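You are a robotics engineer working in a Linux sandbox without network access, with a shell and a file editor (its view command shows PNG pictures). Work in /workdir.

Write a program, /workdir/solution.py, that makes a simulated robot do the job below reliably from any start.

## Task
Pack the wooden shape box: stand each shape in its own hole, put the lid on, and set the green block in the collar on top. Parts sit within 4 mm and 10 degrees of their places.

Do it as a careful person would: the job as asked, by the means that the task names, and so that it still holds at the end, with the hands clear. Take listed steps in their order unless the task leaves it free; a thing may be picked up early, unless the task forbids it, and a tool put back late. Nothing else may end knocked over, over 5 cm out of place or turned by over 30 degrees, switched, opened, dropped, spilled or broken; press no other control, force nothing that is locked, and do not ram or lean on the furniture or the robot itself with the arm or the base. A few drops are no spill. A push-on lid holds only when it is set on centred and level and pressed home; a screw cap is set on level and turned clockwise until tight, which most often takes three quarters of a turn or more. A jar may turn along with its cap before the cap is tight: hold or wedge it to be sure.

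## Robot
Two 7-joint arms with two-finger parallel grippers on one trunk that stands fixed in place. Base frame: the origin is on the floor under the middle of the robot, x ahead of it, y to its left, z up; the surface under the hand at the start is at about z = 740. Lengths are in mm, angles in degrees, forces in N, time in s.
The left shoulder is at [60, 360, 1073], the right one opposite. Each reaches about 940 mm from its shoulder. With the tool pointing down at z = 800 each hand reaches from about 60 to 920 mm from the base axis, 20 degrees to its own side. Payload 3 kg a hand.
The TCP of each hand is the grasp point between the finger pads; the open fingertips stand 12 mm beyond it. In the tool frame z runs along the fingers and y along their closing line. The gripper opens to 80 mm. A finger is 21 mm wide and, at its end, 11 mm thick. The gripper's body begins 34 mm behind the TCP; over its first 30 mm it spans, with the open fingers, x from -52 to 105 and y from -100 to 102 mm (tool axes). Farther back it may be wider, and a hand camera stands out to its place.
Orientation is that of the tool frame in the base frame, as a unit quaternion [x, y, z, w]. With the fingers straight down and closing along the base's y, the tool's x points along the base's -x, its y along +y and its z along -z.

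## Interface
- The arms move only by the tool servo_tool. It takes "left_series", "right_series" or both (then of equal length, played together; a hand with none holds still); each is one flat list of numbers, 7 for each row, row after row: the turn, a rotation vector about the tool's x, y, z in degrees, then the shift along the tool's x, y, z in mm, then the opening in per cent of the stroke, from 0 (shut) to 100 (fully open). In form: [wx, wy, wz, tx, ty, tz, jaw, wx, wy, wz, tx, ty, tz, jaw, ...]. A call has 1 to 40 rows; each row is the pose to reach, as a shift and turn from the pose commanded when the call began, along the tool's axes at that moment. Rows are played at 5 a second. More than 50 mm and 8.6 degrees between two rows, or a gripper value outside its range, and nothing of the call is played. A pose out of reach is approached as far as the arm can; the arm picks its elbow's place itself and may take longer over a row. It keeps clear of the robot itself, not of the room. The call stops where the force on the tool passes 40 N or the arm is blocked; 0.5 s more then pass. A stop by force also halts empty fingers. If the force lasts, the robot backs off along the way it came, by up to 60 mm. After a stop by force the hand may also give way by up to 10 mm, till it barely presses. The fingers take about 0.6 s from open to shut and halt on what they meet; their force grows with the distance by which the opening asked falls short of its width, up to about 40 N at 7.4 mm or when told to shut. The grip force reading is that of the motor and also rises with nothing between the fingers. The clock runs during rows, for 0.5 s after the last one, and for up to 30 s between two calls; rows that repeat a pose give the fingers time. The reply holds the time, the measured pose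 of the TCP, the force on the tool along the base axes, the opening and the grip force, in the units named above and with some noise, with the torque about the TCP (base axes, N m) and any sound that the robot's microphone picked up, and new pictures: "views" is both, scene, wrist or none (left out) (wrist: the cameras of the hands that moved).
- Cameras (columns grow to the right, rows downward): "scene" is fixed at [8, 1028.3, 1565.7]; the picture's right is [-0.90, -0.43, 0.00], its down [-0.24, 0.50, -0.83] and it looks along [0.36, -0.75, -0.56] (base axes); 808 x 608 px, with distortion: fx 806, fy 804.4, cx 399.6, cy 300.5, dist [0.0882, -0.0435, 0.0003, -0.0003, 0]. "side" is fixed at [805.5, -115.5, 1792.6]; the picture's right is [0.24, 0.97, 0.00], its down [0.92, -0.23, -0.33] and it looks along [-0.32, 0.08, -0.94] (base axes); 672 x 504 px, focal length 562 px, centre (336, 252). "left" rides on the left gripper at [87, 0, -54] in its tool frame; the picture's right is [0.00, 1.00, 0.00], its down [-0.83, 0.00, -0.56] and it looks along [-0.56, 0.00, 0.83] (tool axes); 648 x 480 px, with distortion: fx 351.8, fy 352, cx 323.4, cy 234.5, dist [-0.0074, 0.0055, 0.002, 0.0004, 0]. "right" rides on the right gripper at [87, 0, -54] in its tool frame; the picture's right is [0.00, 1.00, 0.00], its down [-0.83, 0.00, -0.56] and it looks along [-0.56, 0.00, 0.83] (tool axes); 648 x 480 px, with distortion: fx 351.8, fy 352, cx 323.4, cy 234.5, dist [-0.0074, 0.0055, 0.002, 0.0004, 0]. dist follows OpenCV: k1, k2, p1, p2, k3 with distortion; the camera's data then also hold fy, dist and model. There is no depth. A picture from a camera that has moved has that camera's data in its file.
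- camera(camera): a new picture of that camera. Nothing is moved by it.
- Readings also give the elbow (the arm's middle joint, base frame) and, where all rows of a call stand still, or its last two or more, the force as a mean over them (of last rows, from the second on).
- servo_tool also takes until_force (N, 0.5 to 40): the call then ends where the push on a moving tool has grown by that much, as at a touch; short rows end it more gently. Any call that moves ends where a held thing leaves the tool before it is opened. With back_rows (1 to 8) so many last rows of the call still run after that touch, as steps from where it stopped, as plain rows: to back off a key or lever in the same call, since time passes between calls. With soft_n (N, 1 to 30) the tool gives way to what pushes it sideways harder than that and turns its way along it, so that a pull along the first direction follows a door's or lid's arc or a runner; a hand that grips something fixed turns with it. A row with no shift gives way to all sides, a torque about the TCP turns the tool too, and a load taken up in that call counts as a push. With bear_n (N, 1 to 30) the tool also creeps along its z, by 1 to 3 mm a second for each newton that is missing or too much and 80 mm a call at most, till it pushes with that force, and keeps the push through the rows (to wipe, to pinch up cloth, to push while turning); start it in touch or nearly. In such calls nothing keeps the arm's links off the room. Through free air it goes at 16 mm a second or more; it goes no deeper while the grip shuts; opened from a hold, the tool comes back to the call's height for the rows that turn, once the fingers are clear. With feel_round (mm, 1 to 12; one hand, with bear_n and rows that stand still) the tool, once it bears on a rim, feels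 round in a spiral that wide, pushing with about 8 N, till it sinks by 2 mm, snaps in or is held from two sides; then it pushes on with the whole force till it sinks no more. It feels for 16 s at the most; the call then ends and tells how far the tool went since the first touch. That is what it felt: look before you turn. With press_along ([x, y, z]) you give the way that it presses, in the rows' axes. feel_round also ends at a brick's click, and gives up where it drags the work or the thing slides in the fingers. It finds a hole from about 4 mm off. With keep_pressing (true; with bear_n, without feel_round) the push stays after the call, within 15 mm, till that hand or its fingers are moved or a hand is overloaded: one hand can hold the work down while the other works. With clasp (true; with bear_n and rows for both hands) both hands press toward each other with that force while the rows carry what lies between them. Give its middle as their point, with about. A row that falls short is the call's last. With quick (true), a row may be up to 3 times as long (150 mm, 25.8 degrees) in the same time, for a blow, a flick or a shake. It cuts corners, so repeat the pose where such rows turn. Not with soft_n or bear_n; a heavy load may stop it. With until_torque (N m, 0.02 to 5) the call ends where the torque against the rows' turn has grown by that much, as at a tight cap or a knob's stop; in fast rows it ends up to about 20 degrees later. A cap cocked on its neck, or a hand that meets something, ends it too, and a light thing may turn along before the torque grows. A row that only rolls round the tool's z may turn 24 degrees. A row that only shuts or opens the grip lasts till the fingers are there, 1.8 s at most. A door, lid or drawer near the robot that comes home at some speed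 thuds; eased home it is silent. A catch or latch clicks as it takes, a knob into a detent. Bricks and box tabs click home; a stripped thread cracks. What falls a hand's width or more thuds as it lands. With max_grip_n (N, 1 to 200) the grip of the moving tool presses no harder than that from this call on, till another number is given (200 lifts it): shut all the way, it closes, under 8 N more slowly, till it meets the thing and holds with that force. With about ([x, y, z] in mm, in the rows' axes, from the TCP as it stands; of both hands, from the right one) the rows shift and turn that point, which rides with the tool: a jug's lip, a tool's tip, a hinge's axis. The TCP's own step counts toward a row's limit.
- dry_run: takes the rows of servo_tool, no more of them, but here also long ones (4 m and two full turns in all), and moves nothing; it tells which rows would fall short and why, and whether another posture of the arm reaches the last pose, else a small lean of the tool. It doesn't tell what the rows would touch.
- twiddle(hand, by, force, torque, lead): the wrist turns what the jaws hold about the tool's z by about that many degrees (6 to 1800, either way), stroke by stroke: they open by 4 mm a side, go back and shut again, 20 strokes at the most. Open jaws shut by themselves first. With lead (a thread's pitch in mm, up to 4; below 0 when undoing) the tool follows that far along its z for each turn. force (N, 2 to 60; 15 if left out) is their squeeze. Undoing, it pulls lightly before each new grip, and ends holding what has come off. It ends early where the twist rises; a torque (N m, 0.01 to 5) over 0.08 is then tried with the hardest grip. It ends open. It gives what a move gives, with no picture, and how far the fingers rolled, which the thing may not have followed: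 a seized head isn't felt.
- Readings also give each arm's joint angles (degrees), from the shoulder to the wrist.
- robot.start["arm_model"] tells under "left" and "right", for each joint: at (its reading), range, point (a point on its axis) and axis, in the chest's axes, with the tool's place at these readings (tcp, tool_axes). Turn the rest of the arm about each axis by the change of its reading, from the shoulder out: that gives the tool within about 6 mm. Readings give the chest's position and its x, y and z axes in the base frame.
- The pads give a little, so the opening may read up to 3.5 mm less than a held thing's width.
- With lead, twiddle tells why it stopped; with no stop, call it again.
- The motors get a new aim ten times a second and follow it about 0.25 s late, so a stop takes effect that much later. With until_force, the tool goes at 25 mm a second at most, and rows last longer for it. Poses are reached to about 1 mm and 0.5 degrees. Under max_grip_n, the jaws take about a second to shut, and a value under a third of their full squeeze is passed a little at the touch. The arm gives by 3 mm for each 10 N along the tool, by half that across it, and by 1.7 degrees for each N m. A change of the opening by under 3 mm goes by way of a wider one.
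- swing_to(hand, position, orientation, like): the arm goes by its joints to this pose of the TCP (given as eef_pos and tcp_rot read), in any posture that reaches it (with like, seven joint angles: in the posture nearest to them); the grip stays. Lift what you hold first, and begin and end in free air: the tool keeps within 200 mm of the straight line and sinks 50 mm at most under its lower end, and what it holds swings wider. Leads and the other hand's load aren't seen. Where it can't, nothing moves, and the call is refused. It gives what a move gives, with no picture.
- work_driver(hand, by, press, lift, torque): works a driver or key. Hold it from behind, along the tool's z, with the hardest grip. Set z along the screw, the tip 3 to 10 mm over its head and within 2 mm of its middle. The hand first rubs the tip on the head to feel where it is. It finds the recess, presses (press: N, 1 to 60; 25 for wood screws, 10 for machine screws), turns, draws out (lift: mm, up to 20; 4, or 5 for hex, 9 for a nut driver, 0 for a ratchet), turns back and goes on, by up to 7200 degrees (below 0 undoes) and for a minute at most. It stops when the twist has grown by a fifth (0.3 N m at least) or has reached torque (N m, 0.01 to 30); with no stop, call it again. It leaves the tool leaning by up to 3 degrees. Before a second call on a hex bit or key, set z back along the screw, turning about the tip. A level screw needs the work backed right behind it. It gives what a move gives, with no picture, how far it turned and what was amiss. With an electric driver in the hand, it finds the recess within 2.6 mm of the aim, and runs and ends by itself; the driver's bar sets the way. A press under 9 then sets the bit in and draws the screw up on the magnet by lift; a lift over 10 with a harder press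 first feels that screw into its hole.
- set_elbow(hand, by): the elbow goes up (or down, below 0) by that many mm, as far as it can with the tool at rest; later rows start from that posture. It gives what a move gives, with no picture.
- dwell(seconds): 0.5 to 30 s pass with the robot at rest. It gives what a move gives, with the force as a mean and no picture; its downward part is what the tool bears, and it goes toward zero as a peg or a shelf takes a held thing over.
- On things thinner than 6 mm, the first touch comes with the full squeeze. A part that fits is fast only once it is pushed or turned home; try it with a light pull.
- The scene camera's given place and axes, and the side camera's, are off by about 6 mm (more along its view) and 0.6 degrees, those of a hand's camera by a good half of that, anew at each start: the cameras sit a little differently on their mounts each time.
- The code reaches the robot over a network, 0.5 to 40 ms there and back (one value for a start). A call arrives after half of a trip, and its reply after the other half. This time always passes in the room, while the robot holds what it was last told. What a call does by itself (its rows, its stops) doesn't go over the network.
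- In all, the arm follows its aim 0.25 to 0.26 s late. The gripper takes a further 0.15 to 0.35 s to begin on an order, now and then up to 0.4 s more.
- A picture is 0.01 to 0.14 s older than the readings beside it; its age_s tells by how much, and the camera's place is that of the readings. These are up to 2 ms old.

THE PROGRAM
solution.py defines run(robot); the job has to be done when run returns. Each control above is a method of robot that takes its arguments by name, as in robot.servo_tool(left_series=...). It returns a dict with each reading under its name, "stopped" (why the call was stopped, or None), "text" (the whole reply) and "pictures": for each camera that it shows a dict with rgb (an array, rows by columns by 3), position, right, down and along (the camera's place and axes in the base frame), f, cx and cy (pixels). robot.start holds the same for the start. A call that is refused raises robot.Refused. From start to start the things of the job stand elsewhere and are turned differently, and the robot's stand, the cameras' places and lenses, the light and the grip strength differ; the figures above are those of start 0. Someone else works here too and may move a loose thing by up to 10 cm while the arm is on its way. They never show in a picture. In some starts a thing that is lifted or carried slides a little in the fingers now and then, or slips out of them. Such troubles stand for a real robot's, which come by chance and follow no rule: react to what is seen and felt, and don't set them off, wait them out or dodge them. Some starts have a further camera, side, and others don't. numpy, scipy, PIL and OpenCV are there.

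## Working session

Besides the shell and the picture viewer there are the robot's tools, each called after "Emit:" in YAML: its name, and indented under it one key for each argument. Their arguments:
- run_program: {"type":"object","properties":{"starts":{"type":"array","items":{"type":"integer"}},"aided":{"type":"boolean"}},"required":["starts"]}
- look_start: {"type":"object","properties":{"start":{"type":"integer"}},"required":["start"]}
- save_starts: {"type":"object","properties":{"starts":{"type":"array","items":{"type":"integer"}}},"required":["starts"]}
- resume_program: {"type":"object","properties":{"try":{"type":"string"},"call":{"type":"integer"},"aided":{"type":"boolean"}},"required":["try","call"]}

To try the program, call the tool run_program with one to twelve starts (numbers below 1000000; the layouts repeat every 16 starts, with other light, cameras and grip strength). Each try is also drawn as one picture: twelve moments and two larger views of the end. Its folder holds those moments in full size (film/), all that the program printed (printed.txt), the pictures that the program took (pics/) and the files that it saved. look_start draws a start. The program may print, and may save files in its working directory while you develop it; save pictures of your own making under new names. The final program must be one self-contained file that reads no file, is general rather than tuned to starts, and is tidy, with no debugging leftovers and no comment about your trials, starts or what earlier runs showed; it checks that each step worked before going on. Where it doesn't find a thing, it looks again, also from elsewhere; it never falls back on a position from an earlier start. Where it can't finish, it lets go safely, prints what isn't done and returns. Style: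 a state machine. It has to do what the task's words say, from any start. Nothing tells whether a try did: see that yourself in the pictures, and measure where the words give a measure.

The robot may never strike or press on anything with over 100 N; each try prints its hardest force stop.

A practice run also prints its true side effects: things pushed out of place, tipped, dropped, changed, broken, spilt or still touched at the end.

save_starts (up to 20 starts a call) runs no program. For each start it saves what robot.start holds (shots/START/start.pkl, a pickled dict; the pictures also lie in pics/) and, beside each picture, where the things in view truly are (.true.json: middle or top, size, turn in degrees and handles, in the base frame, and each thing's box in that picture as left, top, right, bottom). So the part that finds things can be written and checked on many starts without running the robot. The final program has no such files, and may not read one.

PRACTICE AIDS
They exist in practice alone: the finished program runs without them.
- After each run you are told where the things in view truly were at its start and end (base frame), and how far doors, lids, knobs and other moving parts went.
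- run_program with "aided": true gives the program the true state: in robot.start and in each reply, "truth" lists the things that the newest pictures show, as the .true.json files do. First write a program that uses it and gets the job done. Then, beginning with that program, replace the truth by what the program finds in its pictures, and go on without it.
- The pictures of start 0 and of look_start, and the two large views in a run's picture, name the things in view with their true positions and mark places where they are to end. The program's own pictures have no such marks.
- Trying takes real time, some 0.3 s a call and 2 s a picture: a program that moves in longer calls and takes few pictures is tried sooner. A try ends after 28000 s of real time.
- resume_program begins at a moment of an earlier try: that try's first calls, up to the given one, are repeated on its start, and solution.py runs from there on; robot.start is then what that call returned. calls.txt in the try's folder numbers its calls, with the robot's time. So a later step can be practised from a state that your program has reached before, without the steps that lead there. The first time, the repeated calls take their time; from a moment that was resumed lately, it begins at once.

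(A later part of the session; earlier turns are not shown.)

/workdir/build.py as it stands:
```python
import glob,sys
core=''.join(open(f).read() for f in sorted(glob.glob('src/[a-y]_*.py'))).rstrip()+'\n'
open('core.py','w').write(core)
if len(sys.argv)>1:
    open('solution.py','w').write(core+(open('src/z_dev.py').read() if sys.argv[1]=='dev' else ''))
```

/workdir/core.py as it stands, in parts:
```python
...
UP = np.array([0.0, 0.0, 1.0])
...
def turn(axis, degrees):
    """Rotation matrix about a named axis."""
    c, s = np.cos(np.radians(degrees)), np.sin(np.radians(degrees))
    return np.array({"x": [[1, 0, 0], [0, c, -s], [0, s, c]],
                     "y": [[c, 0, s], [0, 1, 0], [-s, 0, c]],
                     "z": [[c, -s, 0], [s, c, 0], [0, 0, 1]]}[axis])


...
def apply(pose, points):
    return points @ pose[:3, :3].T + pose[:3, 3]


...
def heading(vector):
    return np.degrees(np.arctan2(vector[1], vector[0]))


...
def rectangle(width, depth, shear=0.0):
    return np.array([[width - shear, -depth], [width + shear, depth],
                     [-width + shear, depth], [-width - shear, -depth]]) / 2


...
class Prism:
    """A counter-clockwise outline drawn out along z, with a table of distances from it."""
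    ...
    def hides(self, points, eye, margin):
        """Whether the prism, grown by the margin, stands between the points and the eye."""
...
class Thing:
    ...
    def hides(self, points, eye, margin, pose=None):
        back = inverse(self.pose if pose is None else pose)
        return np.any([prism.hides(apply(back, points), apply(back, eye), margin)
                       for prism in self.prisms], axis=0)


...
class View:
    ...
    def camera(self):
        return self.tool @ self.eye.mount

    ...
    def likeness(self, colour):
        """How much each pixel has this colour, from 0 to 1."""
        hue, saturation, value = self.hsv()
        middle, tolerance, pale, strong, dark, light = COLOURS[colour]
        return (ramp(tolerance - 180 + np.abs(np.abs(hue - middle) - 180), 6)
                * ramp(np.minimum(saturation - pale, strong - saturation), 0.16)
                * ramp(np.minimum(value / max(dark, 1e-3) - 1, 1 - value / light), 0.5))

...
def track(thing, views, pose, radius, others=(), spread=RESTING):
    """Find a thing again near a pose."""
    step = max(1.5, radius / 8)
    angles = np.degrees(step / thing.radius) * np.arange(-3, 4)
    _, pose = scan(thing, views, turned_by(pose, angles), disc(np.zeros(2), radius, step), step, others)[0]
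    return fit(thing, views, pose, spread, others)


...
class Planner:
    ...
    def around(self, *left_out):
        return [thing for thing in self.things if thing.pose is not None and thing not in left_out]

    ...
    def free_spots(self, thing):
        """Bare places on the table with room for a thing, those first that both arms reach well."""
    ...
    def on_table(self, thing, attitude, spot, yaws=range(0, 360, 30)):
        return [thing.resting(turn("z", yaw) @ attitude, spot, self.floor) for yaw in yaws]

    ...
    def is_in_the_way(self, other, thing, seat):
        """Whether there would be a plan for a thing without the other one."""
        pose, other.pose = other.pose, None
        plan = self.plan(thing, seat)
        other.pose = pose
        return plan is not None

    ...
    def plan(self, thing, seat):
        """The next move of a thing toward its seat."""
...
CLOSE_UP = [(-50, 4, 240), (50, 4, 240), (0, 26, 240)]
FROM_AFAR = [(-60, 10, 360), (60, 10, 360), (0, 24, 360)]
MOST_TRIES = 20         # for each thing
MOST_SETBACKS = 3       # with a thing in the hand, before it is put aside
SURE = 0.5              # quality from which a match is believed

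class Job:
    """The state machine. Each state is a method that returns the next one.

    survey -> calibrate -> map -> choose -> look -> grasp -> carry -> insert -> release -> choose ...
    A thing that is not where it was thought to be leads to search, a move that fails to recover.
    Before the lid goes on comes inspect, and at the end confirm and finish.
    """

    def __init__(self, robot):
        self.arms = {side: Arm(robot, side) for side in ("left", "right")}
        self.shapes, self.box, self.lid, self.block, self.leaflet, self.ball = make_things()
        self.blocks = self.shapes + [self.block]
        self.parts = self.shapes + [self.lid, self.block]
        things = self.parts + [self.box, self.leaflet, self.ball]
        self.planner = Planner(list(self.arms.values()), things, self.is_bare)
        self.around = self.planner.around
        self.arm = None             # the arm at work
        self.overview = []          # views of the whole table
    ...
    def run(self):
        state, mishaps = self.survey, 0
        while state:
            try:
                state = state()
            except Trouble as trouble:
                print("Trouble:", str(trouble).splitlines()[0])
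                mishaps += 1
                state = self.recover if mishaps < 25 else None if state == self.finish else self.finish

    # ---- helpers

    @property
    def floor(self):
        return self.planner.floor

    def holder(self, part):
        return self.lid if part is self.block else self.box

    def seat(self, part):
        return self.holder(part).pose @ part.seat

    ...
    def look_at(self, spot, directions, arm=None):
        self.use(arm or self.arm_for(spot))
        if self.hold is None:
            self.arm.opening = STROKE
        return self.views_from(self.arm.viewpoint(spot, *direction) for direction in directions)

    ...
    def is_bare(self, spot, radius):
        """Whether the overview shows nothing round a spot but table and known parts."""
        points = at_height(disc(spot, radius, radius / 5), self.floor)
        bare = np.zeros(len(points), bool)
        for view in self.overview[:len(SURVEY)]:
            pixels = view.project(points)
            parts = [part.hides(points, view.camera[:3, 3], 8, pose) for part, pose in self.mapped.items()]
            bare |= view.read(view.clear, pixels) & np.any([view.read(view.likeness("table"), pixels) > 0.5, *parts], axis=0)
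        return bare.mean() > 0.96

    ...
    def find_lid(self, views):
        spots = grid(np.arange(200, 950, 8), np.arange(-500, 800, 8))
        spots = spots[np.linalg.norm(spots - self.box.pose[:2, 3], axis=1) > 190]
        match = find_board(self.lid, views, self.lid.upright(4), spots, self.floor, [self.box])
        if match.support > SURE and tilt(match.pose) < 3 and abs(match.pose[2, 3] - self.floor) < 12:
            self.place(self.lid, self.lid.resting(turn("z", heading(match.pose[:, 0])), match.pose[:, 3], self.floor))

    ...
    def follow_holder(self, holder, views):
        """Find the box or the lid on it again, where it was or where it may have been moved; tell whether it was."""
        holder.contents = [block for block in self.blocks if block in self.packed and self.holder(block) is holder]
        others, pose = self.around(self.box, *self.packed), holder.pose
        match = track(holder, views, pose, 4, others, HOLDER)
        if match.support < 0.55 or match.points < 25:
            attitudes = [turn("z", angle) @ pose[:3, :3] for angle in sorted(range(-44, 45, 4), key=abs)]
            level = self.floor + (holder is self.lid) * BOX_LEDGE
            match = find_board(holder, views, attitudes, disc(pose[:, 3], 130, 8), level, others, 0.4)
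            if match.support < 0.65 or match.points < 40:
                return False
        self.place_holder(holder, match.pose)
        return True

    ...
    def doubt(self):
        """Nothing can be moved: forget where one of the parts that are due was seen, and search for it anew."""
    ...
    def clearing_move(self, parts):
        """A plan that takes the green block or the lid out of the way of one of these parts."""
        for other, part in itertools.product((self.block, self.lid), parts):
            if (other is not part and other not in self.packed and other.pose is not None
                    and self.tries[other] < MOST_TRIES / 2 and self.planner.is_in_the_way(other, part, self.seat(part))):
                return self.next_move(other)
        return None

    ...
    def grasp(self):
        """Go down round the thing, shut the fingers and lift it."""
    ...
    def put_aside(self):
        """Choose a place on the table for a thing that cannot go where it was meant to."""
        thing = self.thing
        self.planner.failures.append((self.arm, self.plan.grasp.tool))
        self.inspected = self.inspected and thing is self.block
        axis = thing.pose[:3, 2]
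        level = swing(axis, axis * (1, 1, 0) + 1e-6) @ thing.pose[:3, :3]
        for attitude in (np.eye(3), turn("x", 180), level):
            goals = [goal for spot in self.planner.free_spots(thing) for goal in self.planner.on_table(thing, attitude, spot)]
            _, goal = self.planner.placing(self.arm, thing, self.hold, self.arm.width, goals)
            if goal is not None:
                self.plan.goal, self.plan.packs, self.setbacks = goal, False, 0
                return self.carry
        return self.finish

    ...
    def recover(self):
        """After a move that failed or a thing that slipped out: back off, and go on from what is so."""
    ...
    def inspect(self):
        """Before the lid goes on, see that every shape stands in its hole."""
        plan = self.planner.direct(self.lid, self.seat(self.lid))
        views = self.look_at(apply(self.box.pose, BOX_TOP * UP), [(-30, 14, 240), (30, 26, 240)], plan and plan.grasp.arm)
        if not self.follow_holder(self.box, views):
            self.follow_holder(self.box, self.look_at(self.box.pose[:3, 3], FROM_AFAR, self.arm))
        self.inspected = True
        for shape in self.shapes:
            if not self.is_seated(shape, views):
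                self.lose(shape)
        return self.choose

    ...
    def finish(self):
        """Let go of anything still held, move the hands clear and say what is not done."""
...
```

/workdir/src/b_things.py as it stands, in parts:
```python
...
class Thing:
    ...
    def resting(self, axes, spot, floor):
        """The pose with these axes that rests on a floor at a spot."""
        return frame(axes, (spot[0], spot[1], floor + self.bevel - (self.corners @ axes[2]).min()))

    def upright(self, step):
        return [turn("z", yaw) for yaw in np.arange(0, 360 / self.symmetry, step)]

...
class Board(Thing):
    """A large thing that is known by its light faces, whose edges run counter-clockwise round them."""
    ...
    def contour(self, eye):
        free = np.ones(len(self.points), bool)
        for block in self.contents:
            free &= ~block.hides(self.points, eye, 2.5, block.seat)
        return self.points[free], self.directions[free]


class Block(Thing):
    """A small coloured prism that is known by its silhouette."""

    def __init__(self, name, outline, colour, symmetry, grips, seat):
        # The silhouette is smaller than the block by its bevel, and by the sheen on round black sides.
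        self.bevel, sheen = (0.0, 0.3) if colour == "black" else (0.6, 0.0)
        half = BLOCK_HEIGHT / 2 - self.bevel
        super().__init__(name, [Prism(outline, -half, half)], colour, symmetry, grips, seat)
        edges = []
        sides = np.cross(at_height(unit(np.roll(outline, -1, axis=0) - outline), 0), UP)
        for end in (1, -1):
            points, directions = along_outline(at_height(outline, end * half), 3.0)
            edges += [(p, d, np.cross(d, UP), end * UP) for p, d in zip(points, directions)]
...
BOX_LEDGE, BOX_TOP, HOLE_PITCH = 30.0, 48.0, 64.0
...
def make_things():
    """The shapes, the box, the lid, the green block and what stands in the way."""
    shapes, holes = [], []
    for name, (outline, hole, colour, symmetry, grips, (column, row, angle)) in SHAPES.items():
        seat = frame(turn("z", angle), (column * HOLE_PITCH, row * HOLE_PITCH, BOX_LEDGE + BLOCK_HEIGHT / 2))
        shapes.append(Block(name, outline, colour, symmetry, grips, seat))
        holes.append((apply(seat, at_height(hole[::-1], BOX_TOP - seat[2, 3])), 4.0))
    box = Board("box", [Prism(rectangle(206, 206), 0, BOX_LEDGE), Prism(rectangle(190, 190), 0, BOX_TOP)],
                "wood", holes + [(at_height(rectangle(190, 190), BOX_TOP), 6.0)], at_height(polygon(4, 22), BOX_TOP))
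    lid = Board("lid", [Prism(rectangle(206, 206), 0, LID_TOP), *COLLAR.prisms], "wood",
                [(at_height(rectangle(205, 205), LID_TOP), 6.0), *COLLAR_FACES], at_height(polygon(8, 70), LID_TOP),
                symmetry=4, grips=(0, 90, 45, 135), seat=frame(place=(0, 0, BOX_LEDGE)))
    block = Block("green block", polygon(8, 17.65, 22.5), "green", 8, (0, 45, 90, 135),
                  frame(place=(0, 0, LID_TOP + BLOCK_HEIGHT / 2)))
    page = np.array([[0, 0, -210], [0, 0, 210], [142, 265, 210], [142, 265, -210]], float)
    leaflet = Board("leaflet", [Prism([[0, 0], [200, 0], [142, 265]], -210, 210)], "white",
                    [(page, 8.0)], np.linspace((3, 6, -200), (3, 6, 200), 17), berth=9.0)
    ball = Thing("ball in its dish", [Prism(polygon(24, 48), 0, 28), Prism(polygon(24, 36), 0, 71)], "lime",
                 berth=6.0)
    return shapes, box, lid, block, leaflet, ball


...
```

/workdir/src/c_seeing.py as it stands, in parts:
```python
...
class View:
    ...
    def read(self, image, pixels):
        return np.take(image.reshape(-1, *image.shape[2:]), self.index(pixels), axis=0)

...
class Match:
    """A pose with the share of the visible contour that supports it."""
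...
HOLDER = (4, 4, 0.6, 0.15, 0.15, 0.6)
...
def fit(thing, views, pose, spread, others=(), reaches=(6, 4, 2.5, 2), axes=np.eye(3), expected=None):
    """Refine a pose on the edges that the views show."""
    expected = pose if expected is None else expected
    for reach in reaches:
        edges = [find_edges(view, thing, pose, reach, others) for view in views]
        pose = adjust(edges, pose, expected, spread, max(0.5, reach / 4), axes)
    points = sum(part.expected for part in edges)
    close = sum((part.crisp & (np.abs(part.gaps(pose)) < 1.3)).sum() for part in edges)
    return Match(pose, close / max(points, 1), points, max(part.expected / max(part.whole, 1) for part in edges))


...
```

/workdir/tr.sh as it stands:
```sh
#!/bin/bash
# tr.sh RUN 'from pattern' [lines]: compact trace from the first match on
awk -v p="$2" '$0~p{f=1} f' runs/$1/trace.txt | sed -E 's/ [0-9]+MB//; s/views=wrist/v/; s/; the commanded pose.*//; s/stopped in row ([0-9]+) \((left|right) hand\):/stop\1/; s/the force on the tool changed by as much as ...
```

```bash
cd /workdir && cp -r src src_v014 && python3 - <<'EOF'
import re
def sub(f,a,b,n=1):
    s=open(f).read(); assert s.count(a)>=1,(f,a); assert n!=1 or s.count(a)==1,(f,a,s.count(a)); open(f,'w').write(s.replace(a,b))
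sub('src/b_things.py','''        return self.points[free], self.directions[free]


class Block''','''        return self.points[free], self.directions[free]


class Box(Board):
    """The open box. Where its wall shows as a narrow strip, the wall's foot would be taken for the top's edge."""

    def contour(self, eye):
        points, directions = super().contour(eye)
        wall, sights = BOX_TOP - BOX_LEDGE, eye - points
        strip = wall * (np.cross(directions, UP) * sights).sum(axis=1) / (sights[:, 2] + wall)
        distinct = (strip < 0.3) | (strip > 8) | (np.abs(points[:, :2]).max(axis=1) < 90)
        return points[distinct], directions[distinct]


class Block''')
sub('src/b_things.py','''    box = Board("box", [Prism(rectangle(206, 206), 0, BOX_LEDGE), Prism(rectangle(190, 190), 0, BOX_TOP)],
                "wood", holes''','''    box = Box("box", [Prism(rectangle(206, 206), 0, BOX_LEDGE), Prism(rectangle(190, 190), 0, BOX_TOP)],
              "wood", holes''')
sub('src/c_seeing.py','''    return Match(pose, close / max(points, 1), points, max(part.expected / max(part.whole, 1) for part in edges))''',
'''    in_sight = max((part.expected / max(part.whole, 1) for part in edges), default=0.0)
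    return Match(pose, close / max(points, 1), points, in_sight)''')
sub('src/g_job.py','''        others, pose = self.around(self.box, *self.packed), holder.pose
        match = track(holder, views, pose, 4, others, HOLDER)
        if match.support < 0.55 or match.points < 25:
            attitudes = [turn("z", angle) @ pose[:3, :3] for angle in sorted(range(-44, 45, 4), key=abs)]
            level = self.floor + (holder is self.lid) * BOX_LEDGE
''','''        others = self.around(self.box, *self.packed)
        level = self.floor + (holder is self.lid) * BOX_LEDGE
        pose = holder.levelled(holder.pose, level)
        match = track(holder, views, pose, 4, others, HOLDER)
        if match.support < 0.55 or match.points < 20:
            attitudes = [turn("z", angle) @ pose[:3, :3] for angle in sorted(range(-44, 45, 4), key=abs)]
''')
sub('src/g_job.py','''self.lid.resting(turn("z", heading(match.pose[:, 0])), match.pose[:, 3], self.floor))''','''self.lid.levelled(match.pose, self.floor))''')
sub('src/b_things.py','''    def upright(self, step):''','''    def levelled(self, pose, floor):
        """The pose nearest to this one that stands upright on a floor."""
        return self.resting(turn("z", heading(pose[:, 0])), pose[:, 3], floor)

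    def upright(self, step):''')
sub('src/g_job.py','''    survey -> calibrate -> map -> choose -> look -> grasp -> carry -> insert -> release -> choose ...
    A thing that is not where it was thought to be leads to search, a move that fails to recover.
    Before the lid goes on comes inspect, and at the end confirm and finish.
''','''    survey -> calibrate -> map -> choose -> look -> grasp -> carry -> insert -> release -> choose ...
    Before the lid goes on comes inspect, and at the end come confirm and finish.

    A thing that cannot go straight to its seat goes by way of the table (put_aside, set_down).
    A thing that is not where it was thought to be leads to search, or to seek_box if it is the box;
    a slip or a move that fails leads to recover, and having no move left leads to doubt.
''')
sub('src/g_job.py','''                mishaps += 1
                state = self.recover if mishaps < 25 else None if state == self.finish else self.finish
''','''                mishaps += 1
                if mishaps < MOST_MISHAPS:
                    state = self.recover
                else:
                    state = None if state == self.finish else self.finish
''')
sub('src/g_job.py','''SURE = 0.5 ''','''MOST_MISHAPS = 25       # moves that fail, in all
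SURE = 0.5 ''')
EOF
python3 build.py && awk 'length>120{print FILENAME": "FNR": "length}' src/[a-g]*.py; python3 -m pyflakes core.py 2>&1 | head; python3 - <<'EOF'
import ast,re
s=open('/workdir/core.py').read(); t=ast.parse(s)
names=set()
for n in ast.walk(t):
    if isinstance(n,(ast.FunctionDef,ast.ClassDef)): names.add(n.name)
    if isinstance(n,ast.Name) and isinstance(n.ctx,ast.Store): names.add(n.id)
    if isinstance(n,ast.Attribute) and isinstance(n.ctx,ast.Store): names.add(n.attr)
    if isinstance(n,ast.arg): names.add(n.arg)
print([n for n in names if len(re.findall(r'\b'+n+r'\b',s))<2])
for f in ast.walk(t):
    if isinstance(f,ast.FunctionDef):
        used={n.id for n in ast.walk(f) if isinstance(n,ast.Name) and isinstance(n.ctx,ast.Load)}
        st={n.id for n in ast.walk(f) if isinstance(n,ast.Name) and isinstance(n.ctx,ast.Store)}|{a.arg for a in f.args.args}
        if st-used-{'_','self'}: print(f.name,st-used-{'_','self'})
EOF
sed -n '/def doubt/,/def lid_on_box/p' src/g_job.py; for p in star parallelogram clover rectangle diamond square oval hexagon lid "green block"; do echo -n "$p: "; cat runs/01[0-4]*/trace.txt | awk -v p="$p" '/^[A-Z_]+ /{on=($0 ~ "^INSERT " p); if(on)n++} on&&/feel_round/{k++} END{print n, k+0}'; done
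```

```text
src/g_job.py: 149: 125
src/g_job.py: 339: 121
src/g_job.py: 470: 126
src/g_job.py: 610: 122
python3.13: No module named pyflakes
[]
rate {'count', 'total'}
    def doubt(self):
        """Nothing can be moved: forget where one of the parts that are due was seen, and search for it anew."""
        self.thing = min(self.stage(), key=self.tries.get)
        self.tries[self.thing] += 3
        self.last_seen.pop(self.thing, None)
        self.planner.failures.clear()
        self.lose(self.thing)
        return self.search

    def lid_on_box(self):
star: 24 1
parallelogram: 27 3
clover: 26 0
rectangle: 27 2
diamond: 25 4
square: 26 5
oval: 24 0
hexagon: 26 5
lid: 23 0
green block: 23 1
```

```bash
cd /workdir && python3 - <<'EOF'
def sub(f,a,b):
    s=open(f).read(); assert s.count(a)==1,(f,a,s.count(a)); open(f,'w').write(s.replace(a,b))
g='src/g_job.py'
sub(g,'''            parts = [part.hides(points, view.camera[:3, 3], 8, pose) for part, pose in self.mapped.items()]
            bare |= view.read(view.clear, pixels) & np.any([view.read(view.likeness("table"), pixels) > 0.5, *parts], axis=0)
''','''            table = view.read(view.likeness("table"), pixels) > 0.5
            parts = [part.hides(points, view.camera[:3, 3], 8, pose) for part, pose in self.mapped.items()]
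            bare |= view.read(view.clear, pixels) & np.any([table, *parts], axis=0)
''')
sub(g,'''            if (other is not part and other not in self.packed and other.pose is not None
                    and self.tries[other] < MOST_TRIES / 2 and self.planner.is_in_the_way(other, part, self.seat(part))):
''','''            loose = other is not part and other not in self.packed and other.pose is not None
            if (loose and self.tries[other] < MOST_TRIES / 2
                    and self.planner.is_in_the_way(other, part, self.seat(part))):
''')
sub(g,'''            goals = [goal for spot in self.planner.free_spots(thing) for goal in self.planner.on_table(thing, attitude, spot)]
''','''            goals = [goal for spot in spots for goal in self.planner.on_table(thing, attitude, spot)]
''')
sub(g,'''        for attitude in (np.eye(3), turn("x", 180), level):
''','''        spots = self.planner.free_spots(thing)
        for attitude in (np.eye(3), turn("x", 180), level):
''')
sub(g,'''        views = self.look_at(apply(self.box.pose, BOX_TOP * UP), [(-30, 14, 240), (30, 26, 240)], plan and plan.grasp.arm)
''','''        views = self.look_at(apply(self.box.pose, BOX_TOP * UP), INSPECTION, plan and plan.grasp.arm)
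''')
sub(g,'''FROM_AFAR = ''','''INSPECTION = [(-30, 14, 240), (30, 26, 240)]
FROM_AFAR = ''')
EOF
python3 build.py dev; awk 'length>120{print FILENAME": "FNR": "length}' core.py; python3 -c "import solution"
```

```text
(no output)
```

Emit:
run_program:
  starts: [70,80,83,87,90]

```text
start 70: the program ran to its end; ended at 583 s after 243 calls; force stops 0; side effects: none; picture: runs/015_start70/film.png
truly, at the start (base frame, mm): square shape middle [700.0, -279.0, 760.0], turned -146.0 degrees; oval shape middle [591.0, -203.0, 760.0], turned 63.0 degrees; hexagon shape middle [485.0, -225.0, 760.0], turned -169.0 degrees; rectangle shape middle [606.0, -315.0, 760.0], turned -38.0 degrees; diamond shape middle [691.0, -149.0, 760.0], turned 69.0 degrees; star shape middle [463.0, -387.0, 760.0], turned -107.0 degrees; parallelogram shape middle [776.0, -370.0, 760.0], turned -136.0 degrees; clover shape middle [404.0, 45.0, 760.0], turned -117.0 degrees; shape box lid middle [574.0, 331.0, 772.0], turned 137.0 degrees; top block middle [346.0, -164.0, 760.0], turned 18.0 degrees; shape box middle [595.0, 25.0, 764.0], turned -90.0 degrees; shape set leaflet middle [841.0, 83.0, 873.0], turned -92.0 degrees; face plate middle [565.0, -565.0, 748.0], turned -89.0 degrees; battery pack middle [710.0, -480.0, 749.0], turned -84.0 degrees
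truly, at the end (base frame, mm): square shape middle [531.0, 90.0, 790.0], turned 110.0 degrees; oval shape middle [531.0, 24.0, 790.0], turned -179.0 degrees; hexagon shape middle [531.0, -39.0, 790.0], turned -90.0 degrees; rectangle shape middle [595.0, 89.0, 790.0], turned -87.0 degrees; diamond shape middle [595.0, -39.0, 790.0], turned -180.0 degrees; star shape middle [662.0, 89.0, 790.0], turned -89.0 degrees; parallelogram shape middle [659.0, 25.0, 790.0], turned -89.0 degrees; clover shape middle [660.0, -39.0, 790.0], turned -45.0 degrees; shape box lid middle [596.0, 24.0, 802.0], turned 0.0 degrees; top block middle [595.0, 24.0, 840.0], turned 90.0 degrees; face plate middle [565.0, -565.0, 748.0], turned -89.0 degrees; folded orange shorts middle [444.0, 761.0, 762.0], turned -89.0 degrees; folded orange shorts middle [449.0, 770.0, 747.0], turned -91.0 degrees; rumble motor middle [695.0, -555.0, 751.0], turned -90.0 degrees; battery pack middle [710.0, -480.0, 749.0], turned -84.0 degrees; rumble motor middle [695.0, -610.0, 751.0], turned -90.0 degrees
Trouble: stopped in row 7 (right hand): the held thing left the tool; the commanded pose is now the measured one
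The hexagon slipped out of the fingers.
The box is packed.

start 80: the program ran to its end; ended at 461 s after 195 calls; force stops 0; side effects: none; picture: runs/015_start80/film.png
truly, at the start (base frame, mm): square shape middle [697.0, -255.0, 760.0], turned -159.0 degrees; oval shape middle [557.0, -177.0, 760.0], turned 165.0 degrees; hexagon shape middle [357.0, -228.0, 760.0], turned -118.0 degrees; rectangle shape middle [619.0, -369.0, 760.0], turned 118.0 degrees; diamond shape middle [452.0, -127.0, 760.0], turned 143.0 degrees; star shape middle [720.0, -335.0, 760.0], turned 172.0 degrees; parallelogram shape middle [746.0, -131.0, 760.0], turned -62.0 degrees; clover shape middle [414.0, 21.0, 760.0], turned -5.0 degrees; shape box lid middle [552.0, 275.0, 772.0], turned -106.0 degrees; top block middle [497.0, -249.0, 760.0], turned -58.0 degrees; shape box middle [595.0, 25.0, 764.0], turned -90.0 degrees; face plate middle [565.0, -565.0, 748.0], turned -89.0 degrees; shape set leaflet middle [902.0, -52.0, 873.0], turned -94.0 degrees; battery pack middle [710.0, -480.0, 749.0], turned -84.0 degrees; tennis ball middle [798.0, -440.0, 777.0], turned 78.0 degrees; rumble motor middle [695.0, -555.0, 751.0], turned -90.0 degrees
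truly, at the end (base frame, mm): square shape middle [531.0, 88.0, 790.0], turned -160.0 degrees; oval shape middle [530.0, 25.0, 790.0], turned 1.0 degrees; hexagon shape middle [530.0, -38.0, 790.0], turned -150.0 degrees; rectangle shape middle [594.0, 88.0, 790.0], turned -89.0 degrees; diamond shape middle [594.0, -39.0, 790.0], turned 0.0 degrees; star shape middle [660.0, 88.0, 790.0], turned -162.0 degrees; parallelogram shape middle [659.0, 26.0, 790.0], turned -91.0 degrees; clover shape middle [660.0, -38.0, 790.0], turned 45.0 degrees; shape box lid middle [596.0, 26.0, 802.0], turned 90.0 degrees; top block middle [596.0, 26.0, 840.0], turned 0.0 degrees; face plate middle [565.0, -565.0, 748.0], turned -89.0 degrees; rumble motor middle [695.0, -555.0, 751.0], turned -90.0 degrees; battery pack middle [710.0, -480.0, 749.0], turned -84.0 degrees; rumble motor middle [695.0, -610.0, 751.0], turned -90.0 degrees
Trouble: stopped in row 10 (right hand): the held thing left the tool; the commanded pose is now the measured one
The oval slipped out of the fingers.
The box is packed.

start 83: the program ran to its end; ended at 641 s after 259 calls; force stops 0; side effects: none; picture: runs/015_start83/film.png
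truly, at the start (base frame, mm): square shape middle [450.0, 108.0, 760.0], turned -146.0 degrees; oval shape middle [563.0, 23.0, 760.0], turned -155.0 degrees; hexagon shape middle [740.0, -28.0, 760.0], turned 85.0 degrees; rectangle shape middle [751.0, 127.0, 760.0], turned 31.0 degrees; diamond shape middle [645.0, -3.0, 760.0], turned 126.0 degrees; star shape middle [479.0, -63.0, 760.0], turned -118.0 degrees; parallelogram shape middle [430.0, -141.0, 760.0], turned 7.0 degrees; clover shape middle [420.0, -204.0, 760.0], turned -71.0 degrees; shape box lid middle [582.0, 442.0, 772.0], turned -170.0 degrees; top block middle [671.0, -211.0, 760.0], turned 69.0 degrees; shape box middle [595.0, 175.0, 764.0], turned -90.0 degrees; battery pack middle [710.0, -330.0, 749.0], turned -84.0 degrees; shape set leaflet middle [911.0, 143.0, 873.0], turned -88.0 degrees; face plate middle [565.0, -415.0, 748.0], turned -89.0 degrees; tennis ball middle [812.0, -288.0, 777.0], turned 98.0 degrees
truly, at the end (base frame, mm): square shape middle [530.0, 238.0, 790.0], turned 20.0 degrees; oval shape middle [531.0, 174.0, 790.0], turned 180.0 degrees; hexagon shape middle [532.0, 110.0, 790.0], turned 90.0 degrees; rectangle shape middle [595.0, 238.0, 790.0], turned -90.0 degrees; diamond shape middle [595.0, 110.0, 790.0], turned -178.0 degrees; star shape middle [659.0, 237.0, 790.0], turned -161.0 degrees; parallelogram shape middle [658.0, 174.0, 790.0], turned 92.0 degrees; clover shape middle [659.0, 111.0, 790.0], turned -45.0 degrees; shape box lid middle [593.0, 174.0, 802.0], turned 90.0 degrees; top block middle [592.0, 173.0, 840.0], turned 90.0 degrees; face plate middle [565.0, -415.0, 748.0], turned -89.0 degrees; rumble motor middle [695.0, -460.0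, 751.0], turned -90.0 degrees; console case middle [598.0, -715.0, 761.0], turned -90.0 degrees; joystick module middle [700.0, -520.0, 758.0], turned -78.0 degrees; rumble motor middle [695.0, -405.0, 751.0], turned -90.0 degrees
Trouble: stopped in row 9 (left hand): the held thing left the tool; the commanded pose is now the measured one
The parallelogram slipped out of the fingers.
Trouble: stopped in row 11 (right hand): the held thing left the tool; the commanded pose is now the measured one
The green block slipped out of the fingers.
Trouble: stopped in row 20 (right hand): the held thing left the tool; the commanded pose is now the measured one
The green block slipped out of the fingers.
The box is packed.

start 87: the program ran to its end; ended at 424 s after 178 calls; force stops 0; side effects: none; picture: runs/015_start87/film.png
truly, at the start (base frame, mm): square shape middle [658.0, -276.0, 760.0], turned -101.0 degrees; oval shape middle [529.0, -71.0, 760.0], turned -77.0 degrees; hexagon shape middle [427.0, -118.0, 760.0], turned -144.0 degrees; rectangle shape middle [779.0, -127.0, 760.0], turned -147.0 degrees; diamond shape middle [408.0, 49.0, 760.0], turned 55.0 degrees; star shape middle [702.0, -191.0, 760.0], turned 69.0 degrees; parallelogram shape middle [620.0, -140.0, 760.0], turned -62.0 degrees; clover shape middle [635.0, -61.0, 760.0], turned 61.0 degrees; shape box lid middle [556.0, 389.0, 772.0], turned 70.0 degrees; top block middle [493.0, -265.0, 760.0], turned 122.0 degrees; shape box middle [595.0, 125.0, 764.0], turned -90.0 degrees; shape set leaflet middle [885.0, 212.0, 873.0], turned -94.0 degrees; battery pack middle [710.0, -380.0, 749.0], turned -84.0 degrees; tennis ball middle [804.0, -298.0, 777.0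], turned 83.0 degrees; face plate middle [565.0, -465.0, 748.0], turned -89.0 degrees; odds dish middle [804.0, -298.0, 753.0], turned 83.0 degrees
truly, at the end (base frame, mm): square shape middle [531.0, 190.0, 790.0], turned 108.0 degrees; oval shape middle [531.0, 124.0, 790.0], turned 179.0 degrees; hexagon shape middle [531.0, 60.0, 790.0], turned -90.0 degrees; rectangle shape middle [595.0, 189.0, 790.0], turned -90.0 degrees; diamond shape middle [594.0, 61.0, 790.0], turned 0.0 degrees; star shape middle [660.0, 191.0, 790.0], turned -19.0 degrees; parallelogram shape middle [659.0, 125.0, 790.0], turned 89.0 degrees; clover shape middle [659.0, 60.0, 790.0], turned -45.0 degrees; shape box lid middle [594.0, 125.0, 802.0], turned 0.0 degrees; top block middle [593.0, 125.0, 840.0], turned 136.0 degrees; face plate middle [565.0, -465.0, 748.0], turned -89.0 degrees; rumble motor middle [695.0, -455.0, 751.0], turned -90.0 degrees; rumble motor middle [695.0, -510.0, 751.0], turned -90.0 degrees; joystick module middle [700.0, -570.0, 758.0], turned -78.0 degrees; battery pack middle [710.0, -380.0, 749.0], turned -84.0 degrees
The box is packed.

start 90: the program ran to its end; ended at 540 s after 219 calls; force stops 0; side effects: none; picture: runs/015_start90/film.png
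truly, at the start (base frame, mm): square shape middle [736.0, 39.0, 760.0], turned -116.0 degrees; oval shape middle [520.0, 4.0, 760.0], turned 43.0 degrees; hexagon shape middle [618.0, -162.0, 760.0], turned -38.0 degrees; rectangle shape middle [403.0, 10.0, 760.0], turned -124.0 degrees; diamond shape middle [873.0, -17.0, 760.0], turned 37.0 degrees; star shape middle [311.0, -57.0, 760.0], turned -120.0 degrees; parallelogram shape middle [634.0, -39.0, 760.0], turned 179.0 degrees; clover shape middle [723.0, -256.0, 760.0], turned 130.0 degrees; shape box lid middle [459.0, 491.0, 772.0], turned -113.0 degrees; top block middle [805.0, -96.0, 760.0], turned -63.0 degrees; shape box middle [595.0, 175.0, 764.0], turned -90.0 degrees; battery pack middle [710.0, -330.0, 749.0], turned -84.0 degrees; face plate middle [565.0, -415.0, 748.0], turned -89.0 degrees; rumble motor middle [695.0, -405.0, 751.0], turned -90.0 degrees; tennis ball middle [837.0, -278.0, 777.0], turned 86.0 degrees; brass thumb nut middle [750.0, -405.0, 748.0], turned -90.0 degrees
truly, at the end (base frame, mm): square shape middle [531.0, 238.0, 790.0], turned -160.0 degrees; oval shape middle [531.0, 174.0, 790.0], turned 0.0 degrees; hexagon shape middle [532.0, 111.0, 790.0], turned 30.0 degrees; rectangle shape middle [595.0, 239.0, 790.0], turned -90.0 degrees; diamond shape middle [595.0, 112.0, 790.0], turned 179.0 degrees; star shape middle [662.0, 239.0, 790.0], turned -91.0 degrees; parallelogram shape middle [658.0, 175.0, 790.0], turned 90.0 degrees; clover shape middle [660.0, 111.0, 790.0], turned -135.0 degrees; shape box lid middle [595.0, 176.0, 802.0], turned 90.0 degrees; top block middle [595.0, 177.0, 840.0], turned 90.0 degrees; face plate middle [565.0, -415.0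, 748.0], turned -89.0 degrees; rumble motor middle [695.0, -460.0, 751.0], turned -90.0 degrees; console case middle [598.0, -715.0, 761.0], turned -90.0 degrees; joystick module middle [700.0, -520.0, 758.0], turned -78.0 degrees; rumble motor middle [695.0, -405.0, 751.0], turned -90.0 degrees
Trouble: stopped in row 7 (right hand): the held thing left the tool; the commanded pose is now the measured one
The diamond slipped out of the fingers.
The box is packed.
```

```bash
cd /workdir; for r in 70 80 83 87 90; do echo "== $r: $(grep -E '^[A-Z_]+ ' runs/015_start$r/trace.txt | awk '{print $1}' | sort | uniq -c | awk '{printf "%s:%s ",$2,$1}') feel_round: $(grep -c feel_round runs/015_start$r/trace.txt) holderFalse: $(grep -c 'holder False' runs/015_start$r/trace.txt)"; grep -E '^CALIBRATE|  cal ' runs/015_start$r/trace.txt | cut -c1-100; done; ./tr.sh 015_start83 'TROUBLE' 110
```

```text
== 70: CALIBRATE:1 CARRY:10 CHOOSE:16 CONFIRM:1 FINISH:1 GRASP:12 INSERT:10 INSPECT:1 LOOK:12 MAP:1 RECOVER:1 RELEASE:10 SEARCH:3 SURVEY:1 TROUBLE:1  feel_round: 1 holderFalse: 0
CALIBRATE  63s 315MB
  cal 1.0 [595.23, 25.09, 739.99, -90.35, 0.07] [2.46, -2.06, -2.1]
  cal 1.0 [595.31, 24.88, 739.93, -89.73, 0.05] [-2.95, 1.11, -2.86]
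== 80: CALIBRATE:1 CARRY:11 CHOOSE:14 CONFIRM:1 FINISH:1 GRASP:11 INSERT:10 INSPECT:1 LOOK:11 MAP:1 RECOVER:1 RELEASE:10 SEARCH:1 SURVEY:1 TROUBLE:1  feel_round: 0 holderFalse: 0
CALIBRATE  21s 306MB
  cal 1.0 [595.06, 24.94, 740.52, -89.78, 0.07] [-1.08, -2.34, -3.36]
  cal 1.0 [595.04, 24.86, 739.31, -90.1, 0.03] [-4.16, 2.55, -2.4]
== 83: CALIBRATE:1 CARRY:14 CHOOSE:20 CONFIRM:1 FINISH:1 GRASP:15 INSERT:10 INSPECT:1 LOOK:15 MAP:1 RECOVER:3 RELEASE:12 SEARCH:3 SET_DOWN:2 SURVEY:1 TROUBLE:3  feel_round: 1 holderFalse: 0
CALIBRATE  12s 307MB
  cal 1.0 [594.84, 175.12, 739.34, -90.18, 0.15] [0.51, -0.49, -0.9]
  cal 1.0 [594.36, 174.95, 739.32, -90.3, 0.07] [3.41, 2.6, 2.03]
== 87: CALIBRATE:1 CARRY:10 CHOOSE:12 CONFIRM:1 FINISH:1 GRASP:10 INSERT:10 INSPECT:1 LOOK:10 MAP:1 RELEASE:10 SURVEY:1  feel_round: 0 holderFalse: 0
CALIBRATE  21s 310MB
  cal 1.0 [595.14, 125.08, 740.56, -90.11, 0.07] [-1.95, 1.12, 5.56]
  cal 1.0 [595.07, 125.05, 740.04, -90.05, 0.09] [4.6, -3.12, -1.46]
== 90: CALIBRATE:1 CARRY:12 CHOOSE:16 CONFIRM:1 FINISH:1 GRASP:13 INSERT:10 INSPECT:1 LOOK:13 MAP:1 RECOVER:1 RELEASE:12 SEARCH:1 SET_DOWN:2 SURVEY:1 TROUBLE:1  feel_round: 0 holderFalse: 1
CALIBRATE  17s 304MB
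  cal 1.0 [595.0, 175.46, 738.51, -90.5, 0.09] [4.52, -2.71, -2.76]
  cal 1.0 [594.99, 175.23, 739.73, -90.1, 0.11] [0.21, 0.49, 3.1]
TROUBLE stop9 the held thing left the tool
RECOVER parallelogram 44s
CHOOSE parallelogram 44s
SEARCH parallelogram 44s
  seated parallelogram False q 0.00 sup 0.00 n 0 [-0,-1.5,0,-8.5,0]
  tumbled 0.88 [465.25,-153.84,753.78,68.3,90.01]
  located True [465,-154,754,68,90] truth None
CHOOSE parallelogram 55s
  plan clover left packs 0.61 pick [421,-204,775,-71,0,-0] put [659,111,805,-135,0,0] w 36.09 49.09
LOOK clover 55s
  thing True q 0.89 sup 0.89 n 74 [420.51,-203.96,759.33,63.24,0]
  plan clover left packs 0.04 pick [421,-204,775,-72,0,-0] put [659,111,805,-135,0,0] w 36.09 49.09
GRASP clover 56s
CARRY clover 56s
INSERT clover 56s
RELEASE clover 57s
  seated clover True q 0.85 sup 0.85 n 48 [-1.1,-0.3,0.6,-1,0.5]
CHOOSE clover 57s
  plan rectangle left packs 1.72 pick [751,126,774,30,-0,-0] put [595,239,804,-90,0,0] w 37.8 50.8
LOOK rectangle 57s
  thing True q 0.98 sup 0.98 n 64 [750.98,127.11,759.35,30.55,0]
  plan rectangle left packs 0.03 pick [751,127,774,31,0,-0] put [595,239,804,-90,0,0] w 37.8 50.8
GRASP rectangle 58s
CARRY rectangle 58s
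INSERT rectangle 59s
RELEASE rectangle 59s
  seated rectangle True q 0.76 sup 0.76 n 41 [0.6,0.2,-0.6,-0.6,0.1]
CHOOSE rectangle 60s
  plan diamond left packs 1.74 pick [644,-3,774,-93,-0,0] put [595,111,804,-39,-0,-0] w 31 44
LOOK diamond 60s
  thing True q 0.75 sup 0.75 n 64 [645.15,-2.58,759.33,35.6,0]
  plan diamond left packs 0.08 pick [645,-3,774,-94,-0,0] put [595,111,804,-39,-0,-0] w 31 44
GRASP diamond 61s
CARRY diamond 62s
INSERT diamond 63s
RELEASE diamond 63s
  seated diamond True q 0.86 sup 0.86 n 42 [0.4,0.1,-0.5,1.7,0.5]
CHOOSE diamond 63s
  plan square left packs 1.25 pick [449,108,774,-56,-0,0] put [531,240,804,-160,0,0] w 28.3 41.3
LOOK square 64s
  thing True q 0.75 sup 0.75 n 60 [449.65,107.84,759.33,32.22,0]
  thing True q 0.78 sup 0.78 n 60 [449.47,107.77,759.33,32.02,0]
  plan square left packs 0.02 pick [449,108,774,-148,0,0] put [531,240,804,-160,0,0] w 28.3 41.3
GRASP square 65s
CARRY square 65s
INSERT square 66s
RELEASE square 66s
  seated square True q 0.73 sup 0.73 n 41 [-0,-0.8,0.8,0.2,0.3]
CHOOSE square 67s
  plan oval left packs 2.7 pick [563,23,774,-65,-0,0] put [530,175,804,-90,-0,0] w 31.3 44.3
LOOK oval 67s
  thing True q 0.92 sup 0.92 n 64 [562.47,22.6,759.33,115.13,0]
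  plan oval left packs 0.05 pick [562,23,774,-65,-0,0] put [530,175,804,-90,-0,0] w 31.3 44.3
GRASP oval 67s
CARRY oval 68s
INSERT oval 68s
RELEASE oval 69s
  seated oval True q 1.00 sup 1.00 n 38 [-0.1,0.6,0.6,-0.4,0.6]
CHOOSE oval 69s
  plan hexagon right packs 4.26 pick [740,-28,774,24,0,-0] put [531,111,804,30,0,-0] w 33.18 46.18
LOOK hexagon 69s
  thing True q 0.95 sup 0.95 n 60 [740.25,-27.1,759.34,23.28,0]
  plan hexagon right packs 0.07 pick [740,-27,774,23,0,-0] put [531,111,804,30,0,-0] w 33.18 46.18
GRASP hexagon 70s
CARRY hexagon 70s
INSERT hexagon 71s
RELEASE hexagon 72s
  seated hexagon True q 0.89 sup 0.89 n 38 [-0.3,0.2,0,0.2,0.4]
CHOOSE hexagon 72s
  plan parallelogram right TABLE 55.95 pick [474,-158,758,-22,51,0] put [454,-32,769,157,-39,-0] w 37.35 50.35
LOOK parallelogram 74s
  thing True q 0.88 sup 0.88 n 60 [465.25,-153.36,753.79,67.98,90.01]
  plan parallelogram right TABLE 53.4 pick [475,-157,758,-22,51,-0] put [454,-32,769,157,-39,-0] w 37.35 50.35
GRASP parallelogram 75s
CARRY parallelogram 76s
SET_DOWN parallelogram 76s
RELEASE parallelogram 76s
  thing True q 0.83 sup 0.83 n 54 [446.53,-30.74,759.33,-177.25,0]
CHOOSE parallelogram 76s
  plan parallelogram left packs 3.51 pick [447,-31,774,3,0,0] put [658,175,804,-90,0,-0] w 23.05 36.05
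LOOK parallelogram 77s
  thing True q 0.95 sup 0.95 n 60 [447.68,-29.94,759.33,-178.11,0]
  plan parallelogram left packs 0.05 pick [448,-30,774,2,-0,-0] put [658,175,804,-90,0,-0] w 23.05 36.05
GRASP parallelogram 77s
CARRY parallelogram 77s
INSERT parallelogram 78s
RELEASE parallelogram 79s
  seated parallelogram True q 0.86 sup 0.86 n 42 [-0.2,-0.5,1.7,0.2,0.9]
CHOOSE parallelogram 79s
INSPECT parallelogram 79s
  seated star True q 0.88 sup 0.88 n 80 [-0.3,-0,-0.1,0.6,0.5]
  seated parallelogram True q 0.84 sup 0.84 n 64 [1.1,-0.5,0.5,1.3,0.4]
  seated clover True q 0.75 sup 0.75 n 85 [-0.7,-0.1,0,-0.8,0.4]
  seated rectangle True q 0.84 sup 0.84 n 77 [-0.4,0.8,0,-0.2,0.6]
  seated diamond True q 0.88 sup 0.88 n 64 [0.2,0.1,-0.4,0.8,0.4]
  seated square True q 0.84 sup 0.84 n 77 [-0.3,0.3,0.5,0.3,1.3]
  seated oval True q 0.89 sup 0.89 n 74 [-0.2,0.3,-0.2,-1.3,0.4]
  seated hexagon True q 0.83 sup 0.83 n 66 [-0.2,0.1,-0.2,0.4,0.3]
CHOOSE parallelogram 82s
  plan lid left packs 1.82 pick [583,441,803,9,0,0] put [594,174,833,-90,-0,0] w 48.74 61.74
LOOK lid 82s
  thing True q 1.00 sup 1.00 n 192 [581.89,441.69,739.33,9.42,0.01]
  plan lid left packs 0.04 pick [582,442,803,9,-0,0] put [594,174,833,-90,-0,0] w 48.74 61.74
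GRASP lid 83s
CARRY lid 83s
INSERT lid 84s
  hold 0.56 moved [-0,0.1,-0.2,-0.1,-0.1,-0.3]
RELEASE lid 84s
  seated lid True q 0.98 sup 0.98 n 193 [-0,0,0,-0,0]
CHOOSE lid 84s
```

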